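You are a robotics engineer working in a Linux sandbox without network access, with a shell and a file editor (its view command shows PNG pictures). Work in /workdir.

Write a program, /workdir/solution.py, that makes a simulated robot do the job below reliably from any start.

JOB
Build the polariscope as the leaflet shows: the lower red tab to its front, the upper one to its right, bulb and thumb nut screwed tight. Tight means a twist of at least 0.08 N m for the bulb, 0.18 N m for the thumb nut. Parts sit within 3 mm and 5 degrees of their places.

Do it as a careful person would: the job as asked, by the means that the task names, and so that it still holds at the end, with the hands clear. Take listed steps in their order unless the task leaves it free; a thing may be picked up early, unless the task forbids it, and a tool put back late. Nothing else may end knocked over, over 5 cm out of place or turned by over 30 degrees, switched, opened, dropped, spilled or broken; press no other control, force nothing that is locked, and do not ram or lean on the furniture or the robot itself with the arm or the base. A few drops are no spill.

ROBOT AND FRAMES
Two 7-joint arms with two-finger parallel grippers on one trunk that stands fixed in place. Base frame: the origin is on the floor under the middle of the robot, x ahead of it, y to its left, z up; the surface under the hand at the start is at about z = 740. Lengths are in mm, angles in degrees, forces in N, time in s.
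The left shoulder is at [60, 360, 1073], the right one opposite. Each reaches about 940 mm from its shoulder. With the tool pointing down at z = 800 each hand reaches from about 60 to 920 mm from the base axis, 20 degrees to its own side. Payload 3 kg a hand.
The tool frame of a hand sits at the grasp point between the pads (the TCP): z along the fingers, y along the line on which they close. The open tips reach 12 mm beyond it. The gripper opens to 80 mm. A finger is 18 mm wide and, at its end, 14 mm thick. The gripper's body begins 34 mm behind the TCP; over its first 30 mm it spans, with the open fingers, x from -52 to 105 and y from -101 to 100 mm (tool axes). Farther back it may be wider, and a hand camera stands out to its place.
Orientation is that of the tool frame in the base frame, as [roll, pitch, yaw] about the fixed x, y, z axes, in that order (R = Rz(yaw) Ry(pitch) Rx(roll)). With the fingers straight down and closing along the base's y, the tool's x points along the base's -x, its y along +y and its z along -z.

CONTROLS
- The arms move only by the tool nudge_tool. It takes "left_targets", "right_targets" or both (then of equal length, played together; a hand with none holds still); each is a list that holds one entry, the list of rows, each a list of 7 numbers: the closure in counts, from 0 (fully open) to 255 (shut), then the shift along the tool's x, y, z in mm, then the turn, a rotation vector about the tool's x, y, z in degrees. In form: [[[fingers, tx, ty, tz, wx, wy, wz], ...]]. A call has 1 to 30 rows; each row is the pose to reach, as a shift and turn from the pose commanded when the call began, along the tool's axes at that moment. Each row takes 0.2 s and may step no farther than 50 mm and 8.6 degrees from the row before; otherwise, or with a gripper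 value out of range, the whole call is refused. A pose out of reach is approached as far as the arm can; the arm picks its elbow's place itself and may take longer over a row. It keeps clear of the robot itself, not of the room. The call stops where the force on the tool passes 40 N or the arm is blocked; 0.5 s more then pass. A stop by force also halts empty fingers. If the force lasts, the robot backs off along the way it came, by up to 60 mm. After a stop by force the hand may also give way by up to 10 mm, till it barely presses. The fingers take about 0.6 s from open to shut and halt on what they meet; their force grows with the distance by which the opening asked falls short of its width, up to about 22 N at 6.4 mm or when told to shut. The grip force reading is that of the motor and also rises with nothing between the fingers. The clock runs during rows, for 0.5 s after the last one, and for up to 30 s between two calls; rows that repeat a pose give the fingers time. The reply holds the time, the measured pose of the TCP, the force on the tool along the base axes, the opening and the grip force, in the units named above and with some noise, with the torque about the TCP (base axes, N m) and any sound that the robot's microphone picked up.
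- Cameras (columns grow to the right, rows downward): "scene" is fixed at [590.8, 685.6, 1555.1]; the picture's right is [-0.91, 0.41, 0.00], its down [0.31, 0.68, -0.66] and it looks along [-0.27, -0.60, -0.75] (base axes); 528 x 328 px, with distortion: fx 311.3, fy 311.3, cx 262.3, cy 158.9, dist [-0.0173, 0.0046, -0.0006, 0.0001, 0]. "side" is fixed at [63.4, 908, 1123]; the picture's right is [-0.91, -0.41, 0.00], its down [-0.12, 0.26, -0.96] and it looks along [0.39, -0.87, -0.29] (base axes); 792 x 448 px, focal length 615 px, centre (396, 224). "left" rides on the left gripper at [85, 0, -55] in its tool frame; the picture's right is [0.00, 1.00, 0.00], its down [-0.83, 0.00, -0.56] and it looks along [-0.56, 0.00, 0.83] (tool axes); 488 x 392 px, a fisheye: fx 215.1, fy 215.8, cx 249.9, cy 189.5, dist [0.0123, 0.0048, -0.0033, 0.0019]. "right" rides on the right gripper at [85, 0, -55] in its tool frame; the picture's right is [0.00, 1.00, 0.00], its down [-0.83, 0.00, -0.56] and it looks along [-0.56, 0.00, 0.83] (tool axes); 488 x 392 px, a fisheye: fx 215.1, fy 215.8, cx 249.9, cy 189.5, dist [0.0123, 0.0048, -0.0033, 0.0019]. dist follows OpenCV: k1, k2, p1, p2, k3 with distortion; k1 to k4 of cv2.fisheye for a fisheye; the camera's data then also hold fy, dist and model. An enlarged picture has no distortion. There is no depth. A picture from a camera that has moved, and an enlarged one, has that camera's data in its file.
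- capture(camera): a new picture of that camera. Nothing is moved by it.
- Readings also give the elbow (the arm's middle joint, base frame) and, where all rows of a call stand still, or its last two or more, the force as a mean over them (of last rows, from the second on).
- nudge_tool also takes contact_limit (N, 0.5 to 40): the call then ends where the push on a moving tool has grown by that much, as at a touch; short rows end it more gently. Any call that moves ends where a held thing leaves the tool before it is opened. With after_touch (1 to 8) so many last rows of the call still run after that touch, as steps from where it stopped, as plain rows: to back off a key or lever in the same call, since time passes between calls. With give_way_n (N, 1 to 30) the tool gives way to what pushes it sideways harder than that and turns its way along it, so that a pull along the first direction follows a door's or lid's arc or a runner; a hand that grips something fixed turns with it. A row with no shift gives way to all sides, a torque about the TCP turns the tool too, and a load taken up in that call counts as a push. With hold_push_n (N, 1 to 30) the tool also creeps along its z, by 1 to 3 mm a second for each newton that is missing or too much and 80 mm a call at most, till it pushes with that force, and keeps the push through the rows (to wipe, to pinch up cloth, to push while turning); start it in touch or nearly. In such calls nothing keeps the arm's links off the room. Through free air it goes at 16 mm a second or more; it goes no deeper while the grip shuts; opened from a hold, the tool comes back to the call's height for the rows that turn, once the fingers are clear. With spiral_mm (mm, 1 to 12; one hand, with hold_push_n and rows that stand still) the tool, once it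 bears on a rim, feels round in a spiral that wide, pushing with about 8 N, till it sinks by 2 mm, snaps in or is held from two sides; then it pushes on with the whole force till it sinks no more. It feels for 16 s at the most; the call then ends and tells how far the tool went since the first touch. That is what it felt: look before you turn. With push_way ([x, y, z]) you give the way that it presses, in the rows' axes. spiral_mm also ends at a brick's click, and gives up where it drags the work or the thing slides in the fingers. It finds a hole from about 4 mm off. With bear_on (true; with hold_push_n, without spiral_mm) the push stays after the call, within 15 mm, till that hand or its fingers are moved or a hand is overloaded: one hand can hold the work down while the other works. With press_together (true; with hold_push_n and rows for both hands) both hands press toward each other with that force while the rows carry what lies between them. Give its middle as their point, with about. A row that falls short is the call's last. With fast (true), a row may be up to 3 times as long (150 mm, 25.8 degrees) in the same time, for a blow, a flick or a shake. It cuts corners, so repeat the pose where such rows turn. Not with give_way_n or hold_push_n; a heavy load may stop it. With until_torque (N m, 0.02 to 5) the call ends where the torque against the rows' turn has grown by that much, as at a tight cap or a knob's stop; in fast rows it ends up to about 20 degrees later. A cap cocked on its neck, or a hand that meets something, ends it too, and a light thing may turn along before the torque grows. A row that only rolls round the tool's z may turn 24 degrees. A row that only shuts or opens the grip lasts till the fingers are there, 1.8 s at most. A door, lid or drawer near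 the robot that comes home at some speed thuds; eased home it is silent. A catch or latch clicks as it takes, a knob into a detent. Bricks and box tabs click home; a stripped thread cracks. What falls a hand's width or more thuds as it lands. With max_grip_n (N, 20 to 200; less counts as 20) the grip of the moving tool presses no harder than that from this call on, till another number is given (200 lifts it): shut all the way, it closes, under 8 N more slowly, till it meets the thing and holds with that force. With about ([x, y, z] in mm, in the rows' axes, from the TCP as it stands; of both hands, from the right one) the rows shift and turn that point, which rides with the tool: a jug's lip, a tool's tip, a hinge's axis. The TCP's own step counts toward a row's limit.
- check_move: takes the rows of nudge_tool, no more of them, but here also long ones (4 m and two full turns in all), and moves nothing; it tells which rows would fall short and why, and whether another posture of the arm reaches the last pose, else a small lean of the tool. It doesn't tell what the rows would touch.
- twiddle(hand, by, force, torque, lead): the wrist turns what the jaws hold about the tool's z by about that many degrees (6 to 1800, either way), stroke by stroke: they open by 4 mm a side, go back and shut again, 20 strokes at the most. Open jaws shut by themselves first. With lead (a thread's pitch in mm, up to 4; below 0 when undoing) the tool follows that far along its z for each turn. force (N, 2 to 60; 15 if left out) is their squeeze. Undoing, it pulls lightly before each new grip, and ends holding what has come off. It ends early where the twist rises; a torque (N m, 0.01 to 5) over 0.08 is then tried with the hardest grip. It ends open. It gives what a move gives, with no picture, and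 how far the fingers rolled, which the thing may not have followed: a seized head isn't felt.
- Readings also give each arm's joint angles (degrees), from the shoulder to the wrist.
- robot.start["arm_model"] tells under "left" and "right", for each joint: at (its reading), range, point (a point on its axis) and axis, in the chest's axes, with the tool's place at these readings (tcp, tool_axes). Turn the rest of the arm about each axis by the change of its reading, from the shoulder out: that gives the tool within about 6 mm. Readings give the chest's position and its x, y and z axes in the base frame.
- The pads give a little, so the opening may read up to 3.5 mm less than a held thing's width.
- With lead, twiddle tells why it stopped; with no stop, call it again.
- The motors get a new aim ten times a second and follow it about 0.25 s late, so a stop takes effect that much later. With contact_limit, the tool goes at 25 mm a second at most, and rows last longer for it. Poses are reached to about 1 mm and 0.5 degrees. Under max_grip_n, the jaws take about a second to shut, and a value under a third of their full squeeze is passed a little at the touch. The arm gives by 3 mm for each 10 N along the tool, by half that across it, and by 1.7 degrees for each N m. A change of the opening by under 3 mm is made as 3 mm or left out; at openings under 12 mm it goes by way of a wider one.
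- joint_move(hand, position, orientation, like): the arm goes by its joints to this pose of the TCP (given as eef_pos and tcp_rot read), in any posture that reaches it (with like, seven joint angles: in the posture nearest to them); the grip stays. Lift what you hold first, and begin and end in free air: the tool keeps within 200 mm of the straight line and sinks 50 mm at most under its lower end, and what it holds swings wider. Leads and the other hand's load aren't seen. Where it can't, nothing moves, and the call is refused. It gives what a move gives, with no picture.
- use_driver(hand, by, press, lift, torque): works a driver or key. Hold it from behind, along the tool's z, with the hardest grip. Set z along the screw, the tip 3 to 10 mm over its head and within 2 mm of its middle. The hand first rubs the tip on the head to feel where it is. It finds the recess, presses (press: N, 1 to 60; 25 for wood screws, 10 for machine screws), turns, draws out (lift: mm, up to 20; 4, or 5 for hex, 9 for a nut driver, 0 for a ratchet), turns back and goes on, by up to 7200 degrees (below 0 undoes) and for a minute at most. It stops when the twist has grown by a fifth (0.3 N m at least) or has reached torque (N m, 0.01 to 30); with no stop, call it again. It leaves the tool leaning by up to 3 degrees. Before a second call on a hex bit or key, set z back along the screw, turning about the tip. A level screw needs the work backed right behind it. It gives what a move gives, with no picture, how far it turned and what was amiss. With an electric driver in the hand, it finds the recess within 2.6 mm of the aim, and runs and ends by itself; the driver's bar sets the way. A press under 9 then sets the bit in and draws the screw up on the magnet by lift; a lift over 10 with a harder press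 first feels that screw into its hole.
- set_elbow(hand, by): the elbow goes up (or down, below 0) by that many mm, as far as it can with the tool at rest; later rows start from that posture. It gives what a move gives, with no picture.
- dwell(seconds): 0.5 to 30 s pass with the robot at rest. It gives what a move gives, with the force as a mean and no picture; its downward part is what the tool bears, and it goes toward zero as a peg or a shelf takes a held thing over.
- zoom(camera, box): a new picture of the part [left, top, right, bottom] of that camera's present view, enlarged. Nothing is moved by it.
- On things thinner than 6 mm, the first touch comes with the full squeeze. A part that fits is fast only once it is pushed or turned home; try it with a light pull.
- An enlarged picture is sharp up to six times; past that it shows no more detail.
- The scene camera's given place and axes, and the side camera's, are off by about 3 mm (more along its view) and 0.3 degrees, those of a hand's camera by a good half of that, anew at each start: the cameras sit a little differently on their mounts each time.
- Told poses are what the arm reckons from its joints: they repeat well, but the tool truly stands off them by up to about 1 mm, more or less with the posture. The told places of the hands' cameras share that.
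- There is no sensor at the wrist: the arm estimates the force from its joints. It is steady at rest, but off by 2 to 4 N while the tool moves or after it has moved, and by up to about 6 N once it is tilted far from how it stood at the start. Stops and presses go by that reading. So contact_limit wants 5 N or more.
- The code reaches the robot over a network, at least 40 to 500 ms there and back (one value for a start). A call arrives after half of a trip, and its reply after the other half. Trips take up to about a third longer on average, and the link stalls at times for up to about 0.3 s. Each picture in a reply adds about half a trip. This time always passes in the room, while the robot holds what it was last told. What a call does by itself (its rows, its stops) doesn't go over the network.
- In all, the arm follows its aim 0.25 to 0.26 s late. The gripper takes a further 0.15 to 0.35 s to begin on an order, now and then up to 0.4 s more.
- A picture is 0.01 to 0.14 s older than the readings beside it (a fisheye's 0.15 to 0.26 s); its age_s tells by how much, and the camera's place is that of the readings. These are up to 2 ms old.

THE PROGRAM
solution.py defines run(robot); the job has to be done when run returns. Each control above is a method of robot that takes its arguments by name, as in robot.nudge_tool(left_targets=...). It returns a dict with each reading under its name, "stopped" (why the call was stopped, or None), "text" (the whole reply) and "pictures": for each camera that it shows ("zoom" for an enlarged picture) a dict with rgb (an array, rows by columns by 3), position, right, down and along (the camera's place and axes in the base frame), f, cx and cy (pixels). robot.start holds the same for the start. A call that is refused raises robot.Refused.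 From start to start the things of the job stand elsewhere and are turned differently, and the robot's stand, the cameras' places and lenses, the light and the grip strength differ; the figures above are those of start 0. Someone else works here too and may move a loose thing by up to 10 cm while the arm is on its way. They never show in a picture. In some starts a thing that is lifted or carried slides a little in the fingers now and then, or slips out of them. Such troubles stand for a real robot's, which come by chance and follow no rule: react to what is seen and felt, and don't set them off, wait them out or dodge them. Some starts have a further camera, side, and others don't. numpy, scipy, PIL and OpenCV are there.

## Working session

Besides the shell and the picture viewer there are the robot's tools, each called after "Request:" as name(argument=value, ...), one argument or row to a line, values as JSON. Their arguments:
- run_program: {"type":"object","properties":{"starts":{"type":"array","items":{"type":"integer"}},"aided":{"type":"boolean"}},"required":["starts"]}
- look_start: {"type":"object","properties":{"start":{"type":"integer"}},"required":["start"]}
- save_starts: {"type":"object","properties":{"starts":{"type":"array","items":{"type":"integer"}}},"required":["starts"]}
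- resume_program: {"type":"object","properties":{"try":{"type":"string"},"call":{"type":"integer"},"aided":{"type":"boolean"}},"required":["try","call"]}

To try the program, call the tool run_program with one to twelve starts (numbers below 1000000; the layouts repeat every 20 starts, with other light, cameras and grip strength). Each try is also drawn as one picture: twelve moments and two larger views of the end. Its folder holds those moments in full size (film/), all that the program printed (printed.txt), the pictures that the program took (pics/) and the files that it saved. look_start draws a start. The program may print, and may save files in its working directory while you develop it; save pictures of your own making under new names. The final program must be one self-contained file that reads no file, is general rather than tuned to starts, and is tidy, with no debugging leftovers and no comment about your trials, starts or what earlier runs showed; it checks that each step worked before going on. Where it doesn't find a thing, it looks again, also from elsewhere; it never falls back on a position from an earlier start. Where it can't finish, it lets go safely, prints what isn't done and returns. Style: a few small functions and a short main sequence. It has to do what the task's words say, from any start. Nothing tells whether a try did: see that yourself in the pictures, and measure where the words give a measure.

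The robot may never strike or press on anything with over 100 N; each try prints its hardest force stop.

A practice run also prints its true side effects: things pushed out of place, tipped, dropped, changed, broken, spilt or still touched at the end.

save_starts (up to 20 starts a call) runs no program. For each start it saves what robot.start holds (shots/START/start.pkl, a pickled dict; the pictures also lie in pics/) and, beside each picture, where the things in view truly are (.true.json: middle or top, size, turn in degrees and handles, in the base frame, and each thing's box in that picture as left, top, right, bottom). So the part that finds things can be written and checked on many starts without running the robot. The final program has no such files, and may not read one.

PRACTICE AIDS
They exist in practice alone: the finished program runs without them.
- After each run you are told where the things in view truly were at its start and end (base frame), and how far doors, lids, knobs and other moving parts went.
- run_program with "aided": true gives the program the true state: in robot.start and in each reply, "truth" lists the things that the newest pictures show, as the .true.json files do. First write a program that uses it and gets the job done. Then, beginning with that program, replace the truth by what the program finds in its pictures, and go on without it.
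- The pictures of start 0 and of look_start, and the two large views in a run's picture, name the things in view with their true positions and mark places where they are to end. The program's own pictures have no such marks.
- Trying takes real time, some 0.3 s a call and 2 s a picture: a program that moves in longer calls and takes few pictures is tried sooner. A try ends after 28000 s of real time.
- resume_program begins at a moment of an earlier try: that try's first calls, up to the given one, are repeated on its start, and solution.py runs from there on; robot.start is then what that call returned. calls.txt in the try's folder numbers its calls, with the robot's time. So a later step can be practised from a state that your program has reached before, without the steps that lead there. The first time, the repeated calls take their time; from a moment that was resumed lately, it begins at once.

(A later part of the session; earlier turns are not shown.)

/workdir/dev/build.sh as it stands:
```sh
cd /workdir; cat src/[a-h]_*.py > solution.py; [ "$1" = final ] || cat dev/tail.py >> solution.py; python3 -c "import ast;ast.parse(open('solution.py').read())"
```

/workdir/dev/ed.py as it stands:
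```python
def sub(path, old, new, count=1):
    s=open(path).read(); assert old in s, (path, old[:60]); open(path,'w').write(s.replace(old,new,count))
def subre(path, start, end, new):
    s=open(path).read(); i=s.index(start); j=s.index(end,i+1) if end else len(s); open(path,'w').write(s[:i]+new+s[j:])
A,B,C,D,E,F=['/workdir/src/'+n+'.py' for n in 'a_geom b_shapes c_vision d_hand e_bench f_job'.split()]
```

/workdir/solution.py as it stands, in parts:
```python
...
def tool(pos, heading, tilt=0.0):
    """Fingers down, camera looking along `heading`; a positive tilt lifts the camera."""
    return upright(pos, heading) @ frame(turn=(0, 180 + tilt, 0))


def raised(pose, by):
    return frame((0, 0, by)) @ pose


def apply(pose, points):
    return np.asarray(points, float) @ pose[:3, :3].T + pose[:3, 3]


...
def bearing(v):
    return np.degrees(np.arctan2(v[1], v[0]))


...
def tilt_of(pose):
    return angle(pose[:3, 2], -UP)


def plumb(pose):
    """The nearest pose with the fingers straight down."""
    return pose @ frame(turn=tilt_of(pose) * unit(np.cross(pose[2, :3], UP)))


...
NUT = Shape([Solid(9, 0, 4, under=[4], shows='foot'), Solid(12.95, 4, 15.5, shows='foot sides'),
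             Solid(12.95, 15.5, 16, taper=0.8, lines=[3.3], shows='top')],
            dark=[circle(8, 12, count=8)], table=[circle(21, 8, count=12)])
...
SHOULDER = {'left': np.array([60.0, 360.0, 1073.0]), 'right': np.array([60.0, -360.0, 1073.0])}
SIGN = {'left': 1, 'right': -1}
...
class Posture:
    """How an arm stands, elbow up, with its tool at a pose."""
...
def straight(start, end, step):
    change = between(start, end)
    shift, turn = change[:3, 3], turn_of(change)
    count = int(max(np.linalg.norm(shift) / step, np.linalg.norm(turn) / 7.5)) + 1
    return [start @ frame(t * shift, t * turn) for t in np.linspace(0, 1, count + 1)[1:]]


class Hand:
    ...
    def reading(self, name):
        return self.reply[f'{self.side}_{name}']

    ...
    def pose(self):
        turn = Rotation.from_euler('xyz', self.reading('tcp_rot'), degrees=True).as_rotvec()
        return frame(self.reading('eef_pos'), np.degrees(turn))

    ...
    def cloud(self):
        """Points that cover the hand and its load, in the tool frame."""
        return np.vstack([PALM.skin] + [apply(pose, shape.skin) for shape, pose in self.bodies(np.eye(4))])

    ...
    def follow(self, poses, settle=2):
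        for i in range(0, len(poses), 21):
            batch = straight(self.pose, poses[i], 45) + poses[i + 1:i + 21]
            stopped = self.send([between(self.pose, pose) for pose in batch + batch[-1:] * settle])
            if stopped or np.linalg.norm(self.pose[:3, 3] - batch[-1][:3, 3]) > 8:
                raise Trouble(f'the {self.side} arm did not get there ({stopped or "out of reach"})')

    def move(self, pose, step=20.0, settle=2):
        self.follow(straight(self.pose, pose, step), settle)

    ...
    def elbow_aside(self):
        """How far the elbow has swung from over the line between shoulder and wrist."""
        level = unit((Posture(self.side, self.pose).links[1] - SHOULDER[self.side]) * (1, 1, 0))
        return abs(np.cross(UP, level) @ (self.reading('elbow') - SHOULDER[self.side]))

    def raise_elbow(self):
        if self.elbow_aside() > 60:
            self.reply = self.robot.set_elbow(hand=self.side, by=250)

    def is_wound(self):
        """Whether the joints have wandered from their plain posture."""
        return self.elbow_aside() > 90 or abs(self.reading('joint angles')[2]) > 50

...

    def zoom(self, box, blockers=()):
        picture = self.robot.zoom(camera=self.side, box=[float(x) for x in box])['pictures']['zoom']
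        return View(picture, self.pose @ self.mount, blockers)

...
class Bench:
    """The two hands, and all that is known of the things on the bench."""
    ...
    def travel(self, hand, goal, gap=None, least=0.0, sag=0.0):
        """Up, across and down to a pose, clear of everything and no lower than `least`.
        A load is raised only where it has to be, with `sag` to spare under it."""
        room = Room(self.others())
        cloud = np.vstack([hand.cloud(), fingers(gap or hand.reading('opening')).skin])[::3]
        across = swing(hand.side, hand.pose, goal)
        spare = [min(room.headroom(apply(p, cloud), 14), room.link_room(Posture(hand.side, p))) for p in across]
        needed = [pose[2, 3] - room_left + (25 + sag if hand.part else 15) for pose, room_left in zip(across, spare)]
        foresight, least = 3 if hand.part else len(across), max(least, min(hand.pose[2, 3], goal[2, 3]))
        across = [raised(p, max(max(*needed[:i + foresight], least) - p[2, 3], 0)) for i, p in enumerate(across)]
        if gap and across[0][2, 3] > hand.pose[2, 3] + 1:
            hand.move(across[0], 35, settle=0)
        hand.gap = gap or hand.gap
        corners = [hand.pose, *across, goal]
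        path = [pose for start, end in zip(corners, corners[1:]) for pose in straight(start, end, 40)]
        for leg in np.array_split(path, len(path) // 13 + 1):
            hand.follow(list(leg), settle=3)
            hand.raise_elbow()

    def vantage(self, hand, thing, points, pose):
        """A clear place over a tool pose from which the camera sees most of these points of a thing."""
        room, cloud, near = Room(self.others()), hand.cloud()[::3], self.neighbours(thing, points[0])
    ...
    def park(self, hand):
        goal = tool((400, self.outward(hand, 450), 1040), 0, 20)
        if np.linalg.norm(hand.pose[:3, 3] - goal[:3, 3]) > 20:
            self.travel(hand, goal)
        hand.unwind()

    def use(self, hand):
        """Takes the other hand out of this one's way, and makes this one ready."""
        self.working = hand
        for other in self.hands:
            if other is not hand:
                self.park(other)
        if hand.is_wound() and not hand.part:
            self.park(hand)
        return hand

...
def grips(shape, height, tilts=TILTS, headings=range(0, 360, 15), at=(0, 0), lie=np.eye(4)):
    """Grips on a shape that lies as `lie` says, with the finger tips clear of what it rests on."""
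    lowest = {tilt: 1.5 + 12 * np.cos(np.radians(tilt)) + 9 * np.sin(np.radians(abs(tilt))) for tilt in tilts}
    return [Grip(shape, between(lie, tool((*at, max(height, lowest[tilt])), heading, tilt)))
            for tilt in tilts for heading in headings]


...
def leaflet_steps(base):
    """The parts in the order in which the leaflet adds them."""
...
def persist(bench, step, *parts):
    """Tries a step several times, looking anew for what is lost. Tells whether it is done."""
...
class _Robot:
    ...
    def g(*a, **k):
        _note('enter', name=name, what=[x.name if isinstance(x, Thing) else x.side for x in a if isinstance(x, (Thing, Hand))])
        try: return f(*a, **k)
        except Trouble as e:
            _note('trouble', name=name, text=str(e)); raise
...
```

```bash
cd /workdir && python3 - <<'E'
import sys; sys.path.insert(0,'dev')
from ed import *
subre(D,'    def is_wound(self):','    def zoom(self','''    def winding(self):
        """How far the joints of the shoulder have wandered from their plain posture, in degrees."""
        return abs(self.reading('joint angles')[2])

    def unwind(self):
        """Brings the joints back to their plain posture. The hand goes up into free air for that, and comes back."""
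        start = self.pose
        self.move(raised(start, max(1020 - apply(start, self.cloud())[:, 2].min(), 0)), 35)
        like, posture = list(self.reading('joint angles')), Posture(self.side, self.pose)
        like[0] = -SIGN[self.side] * bearing(posture.links[1] - SHOULDER[self.side])
        like[2], like[4], like[6] = 0, 0, posture.roll
        with suppress(self.robot.Refused):
            self.reply = self.robot.joint_move(hand=self.side, position=list(self.reading('eef_pos')),
                                               orientation=list(self.reading('tcp_rot')), like=[float(q) for q in like])
        self.move(start, 35, settle=3)

''')
sub(D,"""        return abs(self.reading('joint angles')[2])
""","""        turn, _, twist = np.abs(self.reading('joint angles')[:3])
        return max(twist, turn - 20)
""")
sub(E,'''        """Takes the other hand out of this one's way, and makes this one ready."""''','''        """Takes the other hand out of this one's way."""''')
sub(E,'''        if hand.is_wound() and not hand.part:
            self.park(hand)
''','')
sub(E,'''            hand.raise_elbow()
''','''            hand.raise_elbow()
            if hand.winding() > 100:
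                hand.unwind()
''')
sub(E,'''            self.travel(hand, goal)
        hand.unwind()''','''            self.travel(hand, goal)
        if hand.winding() > 50 or hand.elbow_aside() > 90:
            hand.unwind()''')
E
awk 'length>120' src/*.py; sh dev/build.sh; cat >> solution.py <<'E'
def _run(robot):
    bench = Bench(robot); left, right = bench.hands; parts = leaflet_steps(bench.base)
    print(persist(bench, finish), right.reading('joint angles'))
    worst = [0]
    for h in bench.hands:
        def send(*a, h=h, **k):
            r = Hand.send(h, *a, **k); worst[0] = max(worst[0], abs(h.reading('elbow')[1])); return r
        h.send = send
    giver, taker = right, left
    shape, square = NUT, [g for g in parts[8].grips if tilt_of(g.pose) < 1]
    for tilt in (-15, 15, 30):
        h = grips(shape, shape.flip[2, 3] - 3, [tilt], [0], lie=shape.flip)[0]
        grip = max(square, key=lambda g: g.pose[:3, 1] @ (-SIGN[giver.side] * h.pose[:3, 0]))
        offer = tool((450, 0, 1080), 90 * SIGN[taker.side], 90) @ np.linalg.inv(np.linalg.inv(h.pose) @ grip.pose); out = []
        for how in (0, 1, 2)[tilt > 0:]:
            bench.travel(giver, tool((420, -100, 860), 45 if tilt in (0, 15) else -20, tilt), 40, least=1000); worst[0] = 0
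            try:
                if how: bench.travel(giver, plumb(offer))
                if how < 2: bench.travel(giver, offer)
                else:
                    for leg in np.array_split(straight(giver.pose, offer, 40), 2): giver.follow(list(leg)); giver.raise_elbow()
                out.append(int(worst[0])); out.append(np.round(giver.reading('joint angles')).astype(int)[[2, 4, 5, 6]].tolist())
            except Trouble as e: out.append(str(e))
            worst[0] = 0; persist(bench, finish); out.append('p%d' % worst[0])
        print(tilt, 'tw %d' % Posture(giver.side, offer).twist, out)
E
```

```text
(no output)
```

Request:
run_program(
  starts=[123],
)

```text
start 123: the program ran to its end; ended at 37 s after 19 calls; force stops 0; side effects: none; picture: runs/055_start123/film.png
truly, at the start (base frame, mm): lamp housing middle [712.0, 78.0, 771.0], turned -90.0 degrees; diffuser ring middle [686.0, 216.0, 749.0], turned -24.0 degrees; polarising filter middle [644.0, -10.0, 749.0], turned 173.0 degrees; stage ring middle [443.0, 200.0, 746.0], turned 118.0 degrees; conoscope rod middle [596.0, -425.0, 779.0], turned -74.0 degrees; square column middle [560.0, -305.0, 833.0], turned -74.0 degrees; filter arm middle [342.0, 196.0, 753.0], turned -160.0 degrees; polarising filter middle [539.0, 30.0, 749.0], turned -58.0 degrees; magnifier ring middle [397.0, -419.0, 746.0], turned 168.0 degrees; bulb middle [579.0, -368.0, 772.0], turned -74.0 degrees; thumb nut middle [458.0, -492.0, 748.0], turned -70.0 degrees; parts rack middle [579.0, -368.0, 750.0], turned -74.0 degrees; polariscope base middle [520.0, -130.0, 775.0], turned -90.0 degrees; leaflet middle [799.0, -219.0, 873.0], turned -89.0 degrees
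truly, at the end (base frame, mm): lamp housing middle [712.0, 78.0, 771.0], turned -90.0 degrees; diffuser ring middle [686.0, 216.0, 749.0], turned -24.0 degrees; polarising filter middle [644.0, -10.0, 749.0], turned 173.0 degrees; stage ring middle [443.0, 200.0, 746.0], turned 118.0 degrees; conoscope rod middle [596.0, -425.0, 779.0], turned -74.0 degrees; square column middle [560.0, -305.0, 833.0], turned -74.0 degrees; filter arm middle [342.0, 196.0, 753.0], turned -160.0 degrees; polarising filter middle [539.0, 30.0, 749.0], turned -58.0 degrees; magnifier ring middle [397.0, -419.0, 746.0], turned 168.0 degrees; bulb middle [579.0, -368.0, 772.0], turned -74.0 degrees; thumb nut middle [458.0, -492.0, 748.0], turned -70.0 degrees; polariscope base middle [520.0, -130.0, 775.0], turned -90.0 degrees; parts rack middle [579.0, -368.0, 750.0], turned -74.0 degrees; leaflet middle [799.0, -219.0, 873.0], turned -89.0 degrees
True [-12.6, -22.1, 7.8, 143.6, 1.0, 78.2, -6.1]
finish: the right arm did not get there (out of reach)
finish: the right arm did not get there (out of reach)
finish: the right arm did not get there (out of reach)
finish: the right arm did not get there (out of reach)
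finish: the right arm did not get there (out of reach)
finish: the right arm did not get there (out of reach)
finish: the right arm did not get there (out of reach)
finish: the right arm did not get there (out of reach)
finish: the right arm did not get there (out of reach)
Traceback (most recent call last):
  File "solution.py", line 1629, in run
    try: _run(_Robot(robot))
         ~~~~^^^^^^^^^^^^^^^
  File "solution.py", line 1678, in _run
    bench.travel(giver, tool((420, -100, 860), 45 if tilt in (0, 15) else -20, tilt), 40, least=1000); worst[0] = 0
    ~~~~~~~~~~~~^^^^^^^^^^^^^^^^^^^^^^^^^^^^^^^^^^^^^^^^^^^^^^^^^^^^^^^^^^^^^^^^^^^^^^^^^^^^^^^^^^^^^
  File "solution.py", line 860, in travel
    hand.move(across[0], 35, settle=0)
    ~~~~~~~~~^^^^^^^^^^^^^^^^^^^^^^^^^
  File "solution.py", line 646, in move
    self.follow(straight(self.pose, pose, step), settle)
    ~~~~~~~~~~~^^^^^^^^^^^^^^^^^^^^^^^^^^^^^^^^^^^^^^^^^
  File "solution.py", line 643, in follow
    raise Trouble(f'the {self.side} arm did not get there ({stopped or "out of reach"})')
<run_path>.Trouble: the right arm did not get there (out of reach)
```

```bash
cd /workdir; ls; wc -l src/*.py; cat dev/build.sh; ls tries 2>/dev/null | tail -5
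```

```text
dev
pics
runs
shots
solution.py
src
start0
   91 src/a_geom.py
  232 src/b_shapes.py
  214 src/c_vision.py
  192 src/d_hand.py
  247 src/e_bench.py
  605 src/f_job.py
 1581 total
cd /workdir; cat src/[a-h]_*.py > solution.py; [ "$1" = final ] || cat dev/tail.py >> solution.py; python3 -c "import ast;ast.parse(open('solution.py').read())"
```

```bash
cd /workdir; cat src/d_hand.py
```

```text
# ---------------------------------------------------------------- one arm

SHOULDER = {'left': np.array([60.0, 360.0, 1073.0]), 'right': np.array([60.0, -360.0, 1073.0])}
SIGN = {'left': 1, 'right': -1}
UPPER_ARM, FOREARM, FOREARM_KINK, WRIST_HEIGHT, WRIST_OFFSET = 326.6, 392.8, 12.1, 207.0, 88.0


class Posture:
    """How an arm stands, elbow up, with its tool at a pose."""

    def __init__(self, side, pose):
        axis = pose[:3, 2]
        flange = pose[:3, 3] - WRIST_HEIGHT * axis - SHOULDER[side]
        outward = unit(flange * (1, 1, 0))
        for _ in range(5):
            wrist = flange - WRIST_OFFSET * outward
            self.stretch, level = np.linalg.norm(wrist), unit(wrist * (1, 1, 0))
            inner = (self.stretch ** 2 + FOREARM ** 2 - UPPER_ARM ** 2) / (2 * self.stretch * FOREARM)
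            pitch = np.arcsin(wrist[2] / self.stretch) - np.arccos(np.clip(inner, -1, 1)) - np.radians(FOREARM_KINK)
            forearm, across = np.cos(pitch) * level + np.sin(pitch) * UP, np.cross(UP, level)
            hinge = unit(np.cross(forearm, axis))
            if hinge @ across < 0 and angle(forearm, axis) < 50:
                hinge = -hinge
            outward = np.cross(axis, hinge)
        self.twist = angle(hinge, across)
        self.bend = np.degrees(np.arctan2(forearm @ outward, forearm @ axis))
        roll = SIGN[side] * bearing([-pose[:3, 0] @ outward, -pose[:3, 0] @ hinge])
        self.roll = wrap(roll + 45) - 45
        self.heading = bearing(level) + SIGN[side] * self.roll
        self.links = SHOULDER[side] + np.array([flange, wrist] + [wrist - k * forearm for k in (60, 120, 180)])

    def slack(self):
        """How far the posture is from the arm's limits; below 0 it is out of reach."""
        return min((708 - self.stretch) / 50, (self.stretch - 225) / 100, (self.bend + 22) / 40,
                   (65 - self.twist) / 50, (153 - abs(self.roll + 45)) / 25, 1)


def swing(side, start, end):
    """Poses from one to the other, turning the way round that the wrist allows."""
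    about_up = Posture(side, end).heading - Posture(side, start).heading
    rest = turn_of(between(upright(yaw=about_up) @ start, end))
    count = int(max(np.linalg.norm(end[:3, 3] - start[:3, 3]) / 35, (abs(about_up) + np.linalg.norm(rest)) / 7.5)) + 1
    poses = [upright(yaw=t * about_up) @ start @ frame(turn=t * rest) for t in np.linspace(0, 1, count + 1)]
    for pose, position in zip(poses, np.linspace(start[:3, 3], end[:3, 3], count + 1)):
        pose[:3, 3] = position
    return poses


def straight(start, end, step):
    change = between(start, end)
    shift, turn = change[:3, 3], turn_of(change)
    count = int(max(np.linalg.norm(shift) / step, np.linalg.norm(turn) / 7.5)) + 1
    return [start @ frame(t * shift, t * turn) for t in np.linspace(0, 1, count + 1)[1:]]


class Hand:
    def __init__(self, robot, side):
        self.robot, self.side, self.reply = robot, side, robot.start
        self.lens = robot.start['pictures'][side]
        axes = np.transpose([self.lens[key] for key in ('right', 'down', 'along')])
        camera = frame(self.lens['position'], np.degrees(Rotation.from_matrix(axes).as_rotvec()))
        self.mount = between(self.pose, camera)
        self.gap = 80.0       # the opening asked for
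        self.part = None      # what the fingers hold
        self.hold = None      # that part's pose in the tool frame

    def reading(self, name):
        return self.reply[f'{self.side}_{name}']

    @property
    def pose(self):
        turn = Rotation.from_euler('xyz', self.reading('tcp_rot'), degrees=True).as_rotvec()
        return frame(self.reading('eef_pos'), np.degrees(turn))

    def bodies(self, pose):
        """The fingers and what they hold, each a shape with its pose, for a tool at `pose`."""
        return [(fingers(self.reading('opening')), pose)] + ([(self.part.shape, pose @ self.hold)] if self.part else [])

    def cloud(self):
        """Points that cover the hand and its load, in the tool frame."""
        return np.vstack([PALM.skin] + [apply(pose, shape.skin) for shape, pose in self.bodies(np.eye(4))])

    def sag(self):
        """How much deeper the held part would hang if it swung round between the pads."""
        points = apply(self.hold, self.part.shape.skin)
        return np.linalg.norm(points[:, ::2], axis=1).max() - points[:, 2].max()

    def send(self, shifts, gaps=None, **options):
        """One call, each row a pose relative to the present one. Gives why it stopped, if it did."""
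        rows = [[float(x) for x in (255 * (1 - gap / 80), *shift[:3, 3], *turn_of(shift))]
                for shift, gap in zip(shifts, gaps or [self.gap] * len(shifts))]
        self.reply = self.robot.nudge_tool(**{self.side + '_targets': [rows]}, **options)
        if self.part and ('left the tool' in str(self.reply['stopped']) or self.reading('opening') < 3):
            self.part.trail = list(np.linspace(self.part.pose, self.pose @ self.hold, 4))
            self.part.pose, self.part = None, None
            raise Lost('it slipped out of the fingers')
        return self.reply['stopped']

    def follow(self, poses, settle=2):
        for i in range(0, len(poses), 21):
            batch = straight(self.pose, poses[i], 45) + poses[i + 1:i + 21]
            stopped = self.send([between(self.pose, pose) for pose in batch + batch[-1:] * settle])
            if stopped or np.linalg.norm(self.pose[:3, 3] - batch[-1][:3, 3]) > 8:
                raise Trouble(f'the {self.side} arm did not get there ({stopped or "out of reach"})')

    def move(self, pose, step=20.0, settle=2):
        self.follow(straight(self.pose, pose, step), settle)

    def feel(self, pose, limit=8.0, step=3.0):
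        """Moves till the pose or a touch, and leaves no push on what it met. Tells whether the touch stopped it."""
        start = self.pose
        step = max(step, np.linalg.norm(pose[:3, 3] - start[:3, 3]) / 25)
        stopped = self.send([between(start, p) for p in straight(start, pose, step) + [pose]], contact_limit=limit)
        if not stopped and self.pose[2, 3] > pose[2, 3] + 1:
            self.send([between(pose, raised(pose, self.pose[2, 3] - pose[2, 3]))] * 2)
        return bool(stopped)

    def bear_down(self, shifts, **options):
        """Presses down lightly while the tool goes through these shifts, given along the base's axes."""
        axes = self.pose[:3, :3]
        down = [float(x) for x in -UP @ axes]
        self.send([frame(shift @ axes) for shift in shifts], hold_push_n=10, push_way=down, **options)

    def set_gap(self, gap):
        self.gap = min(gap, 80.0)
        self.send([np.eye(4)] * 2)
        return self.reading('opening')

    def spin(self, by, lead):
        """One quick stroke along a thread: shuts, turns, opens and turns back."""
        turns = np.linspace(0, by, int(by / 22) + 2)
        forth = [frame((0, 0, lead * turn / 360), (0, 0, turn)) for turn in turns]
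        back = [frame(forth[-1][:3, 3], (0, 0, turn)) for turn in turns[::-1]]
        return self.send(forth + back, [0] * len(forth) + [self.gap] * len(back))

    def tighten(self, by, lead, torque):
        """Turns slowly along a thread till the twist has grown by `torque`. Gives how far it turned."""
        start, turns = self.pose, np.linspace(0, by, int(by / 7) + 2)[1:]
        self.send([frame((0, 0, lead * turn / 360), (0, 0, turn)) for turn in turns], until_torque=torque)
        return turn_of(between(start, self.pose))[2]

    def elbow_aside(self):
        """How far the elbow has swung from over the line between shoulder and wrist."""
        level = unit((Posture(self.side, self.pose).links[1] - SHOULDER[self.side]) * (1, 1, 0))
        return abs(np.cross(UP, level) @ (self.reading('elbow') - SHOULDER[self.side]))

    def raise_elbow(self):
        if self.elbow_aside() > 60:
            self.reply = self.robot.set_elbow(hand=self.side, by=250)

    def winding(self):
        """How far the joints of the shoulder have wandered from their plain posture, in degrees."""
        turn, _, twist = np.abs(self.reading('joint angles')[:3])
        return max(twist, turn - 20)

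    def unwind(self):
        """Brings the joints back to their plain posture. The hand goes up into free air for that, and comes back."""
        start = self.pose
        self.move(raised(start, max(1020 - apply(start, self.cloud())[:, 2].min(), 0)), 35)
        like, posture = list(self.reading('joint angles')), Posture(self.side, self.pose)
        like[0] = -SIGN[self.side] * bearing(posture.links[1] - SHOULDER[self.side])
        like[2], like[4], like[6] = 0, 0, posture.roll
        with suppress(self.robot.Refused):
            self.reply = self.robot.joint_move(hand=self.side, position=list(self.reading('eef_pos')),
                                               orientation=list(self.reading('tcp_rot')), like=[float(q) for q in like])
        self.move(start, 35, settle=3)

    def zoom(self, box, blockers=()):
        picture = self.robot.zoom(camera=self.side, box=[float(x) for x in box])['pictures']['zoom']
        return View(picture, self.pose @ self.mount, blockers)

    def look(self, points, margin=6.0, blockers=()):
        """An enlarged picture that holds these points."""
        local = apply(np.linalg.inv(self.pose @ self.mount), points)
        off_axis = np.arctan2(np.linalg.norm(local[:, :2], axis=1), local[:, 2])
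        pixels = unit(local[:, :2]) * (self.lens['f'] * off_axis)[:, None] + (self.lens['cx'], self.lens['cy'])
        size = np.array(self.lens['rgb'].shape[1::-1])
        scale = self.lens['f'] / np.linalg.norm(local.mean(0))
        half = np.clip(max(np.ptp(pixels, axis=0).max() / 2 + margin * scale, 45 * scale), 40, 160)
        middle = np.clip((pixels.min(0) + pixels.max(0)) / 2, half, size - half)
        return self.zoom([*(middle - half), *(middle + half)], blockers)

    def calibrate(self):
        """Finds where the camera truly sits, from where it sees the finger pads."""
        pads = Pads(self.set_gap(40))
        view = self.look(apply(self.pose, pads.skin), margin=7)
        seen, support = fit([view], pads, self.pose, (2, 2, 2.5, 0, 0, 0.15), self.pose)
        if support > 0.6:
            self.mount = between(seen, view.camera)
        return support > 0.6
```

```bash
cd /workdir; cat src/e_bench.py
```

```text
# ---------------------------------------------------------------- the bench

class Room:
    """The heights of things over the bench, widened by several margins."""
    CELL, CORNER, CELLS = 2.0, np.array([0.0, -900.0]), (600, 900)
    MARGINS, LINK = (2, 4, 8, 14, 22), 60

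    def __init__(self, things):
        heights = np.full(self.CELLS, TABLE - 2, np.float32)
        for thing in things:
            points = apply(thing.pose, thing.shape.skin)
            np.maximum.at(heights, self.cells(points), points[:, 2])
        self.heights = {margin: cv2.dilate(heights, cv2.getStructuringElement(cv2.MORPH_ELLIPSE, (margin + 1,) * 2))
                        for margin in (*self.MARGINS, self.LINK)}
        self.costs = {}

    def cells(self, points):
        cells = np.rint((points[:, :2] - self.CORNER) / self.CELL)
        return tuple(np.clip(cells, 0, np.array(self.CELLS) - 1).astype(int).T)

    def headroom(self, points, margin):
        return (points[:, 2] - self.heights[margin][self.cells(points)]).min()

    def clearance(self, points):
        """The widest margin that these points keep to their sides; 0 where they would touch."""
        cells = self.cells(points)
        return max([0] + [m for m in self.MARGINS if (points[:, 2] >= self.heights[m][cells]).all()])

    def bare(self, spots):
        """Those of the spots on which nothing stands."""
        return spots[self.heights[2][self.cells(spots)] < TABLE + 5]

    def resting(self, shape, rows):
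        """The poses in which a shape would rest on the low things under it, from rows of x, y, z and yaw."""
        body = apply(shape.lie, shape.skin)
        sole = body[body[:, 2] < 5]
        points = placed(stances(rows), sole[::len(sole) // 40 + 1])
        under = np.clip(self.heights[2][self.cells(points.reshape(-1, 3))], TABLE, TABLE + 34).reshape(len(rows), -1)
        leans = np.vstack([np.zeros(3)] + [circle(degrees, 0) for degrees in (7, 14, 21, 29, 38)])
        slopes = np.tan(np.radians(np.linalg.norm(leans, axis=1)))[:, None] * unit(np.cross(UP, leans))
        arms = points - rows[:, None, :3]
        heights = np.array([(under - arms @ slope).max(1) for slope in slopes])
        leaning = displaced(np.eye(4), np.c_[rows[:, :2], heights.min(0), leans[heights.argmin(0)]])
        return leaning @ stances(rows * (0, 0, 0, 1)) @ shape.lie

    def link_room(self, posture):
        return self.headroom(posture.links - 55 * UP, self.LINK)

    def cost(self, side, pose, gap):
        """How awkward it is to bring the open hand straight down to a pose; infinite where it can't be done."""
        key = (side, gap, *np.rint(pose[:3] * (20, 20, 20, 1) + 0.2).flat)
        if key not in self.costs:
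            self.costs[key] = np.inf
            clearance = self.clearance(apply(pose, hand_cloud(gap)))
            if clearance and SIGN[side] * pose[1, 3] > -230:
                postures = [Posture(side, raised(pose, by)) for by in (0, 70, max(960 - pose[2, 3], 90))]
                slack = min(posture.slack() for posture in postures)
                if slack > 0 and self.link_room(postures[0]) > 0:
                    self.costs[key] = (16 / clearance + 3 * (1 - slack) ** 2 + tilt_of(pose) / 25
                                       + abs(postures[0].roll) / 300 + min(SIGN[side] * pose[1, 3], 0) ** 2 / 20000
                                       + 12 * abs(pose[2, 1]))
        return self.costs[key]


@lru_cache
def hand_cloud(gap):
    return np.vstack([fingers(gap).skin, PALM.skin])


class Thing:
    def __init__(self, name, shape, pose=None):
        self.name, self.shape, self.pose = name, shape, pose
        self.home = np.zeros(3)   # where its foot belongs, in the frame of the polariscope's base
        self.fixed = False        # True once its place is certain not to change
        self.misses = []          # poses at which a close look did not find it
        self.trail = []           # poses along the way on which it slipped out of the fingers

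    def is_astray(self):
        """Whether it is a part that may have come to lie any way."""
        return self.shape not in (BASE, LEAFLET, RACK) and bool(self.misses or self.trail)

    def level(self):
        self.pose = upright((*self.pose[:2, 3], TABLE + self.home[2]), bearing(self.pose[:3, 0]))


class Bench:
    """The two hands, and all that is known of the things on the bench."""

    def __init__(self, robot):
        self.robot = robot
        self.hands = [Hand(robot, side) for side in ('left', 'right')]
        self.base, self.leaflet, self.rack = Thing('base', BASE), Thing('leaflet', LEAFLET), Thing('rack', RACK)
        self.things = [self.base, self.leaflet, self.rack]
        self.surveys, self.working, self.top = 0, None, None
        self.drawn = np.zeros(3)   # how far the rack has been drawn aside

    def others(self, *things):
        held = [hand.part for hand in self.hands]
        return [t for t in self.things if t.pose is not None and t not in things and t not in held]

    def in_rack(self):
        return [t for t in self.others(self.rack)
                if t.pose[2, 2] > 0.9 and RACK.contains(between(self.rack.pose, t.pose)[None, :3, 3] - 3 * UP)[0]]

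    def neighbours(self, thing, point):
        """The shapes and poses of what may stand between a camera and a point of a thing."""
        return [(t.shape, t.pose) for t in self.others(thing, self.leaflet)
                if np.linalg.norm(t.pose[:2, 3] - point[:2]) < 150]

    def free_places(self, room, shape, upward):
        """Places well inside the table top with room for a shape whose axis points up by so much."""
        lie = LYING[shape].lie if shape in LYING and abs(upward) < 0.7 else shape.flip if upward < 0 else shape.lie
        spots = [spot for spot in lattice(range(300, 621, 40), range(-420, 421, 60), [TABLE])
                 if (self.top.find_simplex((spot + circle(90, 0))[:, :2]) >= 0).all()]
        places = stances(np.array([(*spot, yaw) for spot in spots for yaw in range(0, 360, 45)])) @ lie
        return [place for place in places if room.clearance(apply(raised(place, 1), shape.skin[::9])) > 14]

    def travel(self, hand, goal, gap=None, least=0.0, sag=0.0):
        """Up, across and down to a pose, clear of everything and no lower than `least`.
        A load is raised only where it has to be, with `sag` to spare under it."""
        room = Room(self.others())
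        cloud = np.vstack([hand.cloud(), fingers(gap or hand.reading('opening')).skin])[::3]
        across = swing(hand.side, hand.pose, goal)
        spare = [min(room.headroom(apply(p, cloud), 14), room.link_room(Posture(hand.side, p))) for p in across]
        needed = [pose[2, 3] - room_left + (25 + sag if hand.part else 15) for pose, room_left in zip(across, spare)]
        foresight, least = 3 if hand.part else len(across), max(least, min(hand.pose[2, 3], goal[2, 3]))
        across = [raised(p, max(max(*needed[:i + foresight], least) - p[2, 3], 0)) for i, p in enumerate(across)]
        if gap and across[0][2, 3] > hand.pose[2, 3] + 1:
            hand.move(across[0], 35, settle=0)
        hand.gap = gap or hand.gap
        corners = [hand.pose, *across, goal]
        path = [pose for start, end in zip(corners, corners[1:]) for pose in straight(start, end, 40)]
        for leg in np.array_split(path, len(path) // 13 + 1):
            hand.follow(list(leg), settle=3)
            hand.raise_elbow()
            if hand.winding() > 100:
                hand.unwind()

    def vantage(self, hand, thing, points, pose):
        """A clear place over a tool pose from which the camera sees most of these points of a thing."""
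        room, cloud, near = Room(self.others()), hand.cloud()[::3], self.neighbours(thing, points[0])
        ahead = unit(np.cross(pose[:3, 1], UP))
        options = []
        for forward, sideways in lattice([30, 0, 60], [0, -45, 45]):
            option = frame(forward * ahead + sideways * pose[:3, 1]) @ pose
            option = raised(option, max(25 if hand.part else 55, 26 - room.headroom(apply(option, cloud), 14)))
            seen = unblocked((option @ hand.mount)[:3, 3], points, near + hand.bodies(option)).mean()
            detour = option[2, 3] - pose[2, 3] + abs(sideways) + abs(forward - 30)
            options.append((seen - detour / 400 - 2 * (Posture(hand.side, option).slack() < 0), option))
        return max(options, key=first)[1]

    def view(self, hand, thing, points, margin=8.0):
        """An enlarged picture of these points of a thing, from where the hand is."""
        own = hand.bodies(hand.pose)[:1 if thing is hand.part else 2]
        return hand.look(points, margin, own + self.neighbours(thing, points[0]))

    def outward(self, hand, y):
        """So far to a hand's own side, but well short of the table's edge, where a wall may stand."""
        edge = 520 if self.top is None else (SIGN[hand.side] * self.top.points[:, 1]).max()
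        return SIGN[hand.side] * min(y, max(edge - 130, 380))

    def park(self, hand):
        goal = tool((400, self.outward(hand, 450), 1040), 0, 20)
        if np.linalg.norm(hand.pose[:3, 3] - goal[:3, 3]) > 20:
            self.travel(hand, goal)
        if hand.winding() > 50 or hand.elbow_aside() > 90:
            hand.unwind()

    def use(self, hand):
        """Takes the other hand out of this one's way."""
        self.working = hand
        for other in self.hands:
            if other is not hand:
                self.park(other)
        return hand

    def overview(self):
        """Pictures of the whole bench from above, each time from other places."""
        x, ys = [(580, (130, 380)), (540, (40, 280)), (600, (200, 440))][self.surveys % 3]
        self.surveys += 1
        views = []
        for hand in self.hands:
            self.use(hand)
            cx, cy = hand.lens['cx'], hand.lens['cy']
            for y in ys:
                self.travel(hand, tool((x, self.outward(hand, y), 1060), 0, 20), 80, least=1040)
                views.append(hand.zoom([cx - 150, max(cy - 172, 0), cx + 150, max(cy - 172, 0) + 300]))
                views[-1].colours = colour_maps(views[-1].rgb)
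        return views

    def survey(self):
        """Finds anew all things that are not fixed. One that does not show keeps its last known place."""
        views = self.overview()
        self.top, spots = table_top(views)
        found = [thing for thing in self.things if thing.fixed]
        for thing in sorted(self.things, key=lambda thing: PLAINEST_FIRST.index(thing.shape)):
            if not thing.fixed:
                options = self.guesses(views, thing, spots, found)
                if thing.is_astray():
                    options += self.odd_guesses(views, thing, spots)
                rating, pose = max([(rating - self.doubt(thing, pose), pose) for pose, rating in options],
                                   key=first, default=(0, None))
                if rating > 1.12:
                    thing.pose = pose
                    found.append(thing)

    def doubt(self, thing, pose):
        """What speaks against a place: a close look that found nothing there, or its distance from the robot."""
        misses = sum(np.linalg.norm((pose - miss)[:3, 3]) < 25 and angle(pose[:3, 2], miss[:3, 2]) < 15
                     for miss in thing.misses)
        return 0.3 * misses + max(np.linalg.norm(pose[:2, 3]) - 750, 0) / 600 * (thing is not self.leaflet)

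    def guesses(self, views, thing, spots, found):
        """Poses that a thing may have, on the table top away from what is found or in the rack's empty holes."""
        shape, room = thing.shape, Room(found)
        free = room.bare(spots)
        options = [] if shape in RACK_HOLES else sightings(views, shape, free)
        if shape in LYING:
            unlikely = 0.2 * (shape is not BULB)
            options += [(pose, rating - unlikely) for pose, rating in sightings(views, LYING[shape], free)]
        if self.rack in found:
            holes = [self.rack.pose @ frame((0, y, 6)) for y in RACK_HOLES.get(shape, ())]
            options += [standing(views, shape, hole, 1.5) for hole in holes
                        if room.headroom(apply(hole, [30 * UP]), 8) > 0]
        return options

    def odd_guesses(self, views, part, spots):
        """Poses that a part may have after a fall: on other things, on its edge, or standing where it came down."""
        room = Room(self.others(part, self.leaflet))
        near = spots[room.heights[Room.LINK if part.shape is COLUMN else 22][room.cells(spots)] > TABLE]
        ways = [part.shape] * (part.shape not in RACK_HOLES) + [LYING.get(part.shape)]
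        options = [option for way in ways if way for option in sightings(views, way, near, room)]
        options += [option for way in ON_EDGE.get(part.shape, ()) for option in sightings(views, way, room.bare(spots))]
        if part.shape in (ROD, COLUMN):
            options += [standing(views, part.shape, upright((*pose[:2, 3], TABLE), bearing(pose[:3, 0])), 25)
                        for pose in part.trail]
        return [(pose, rating - 0.15) for pose, rating in options]


def standing(views, shape, pose, spread):
    """The best match for a shape that stands near a pose, and its rating."""
    near = sorted(views, key=lambda view: abs(view.camera[1, 3] - pose[1, 3]))[:3]
    pose, support = fit(near, shape, pose, (spread, spread, 0, 0, 0, 0.5 * spread * bool(shape.period)))
    (colour, points), = shape.marks.items()
    return pose, support + max(view.pick(view.colours[colour], apply(pose, points)).mean() for view in near)
```

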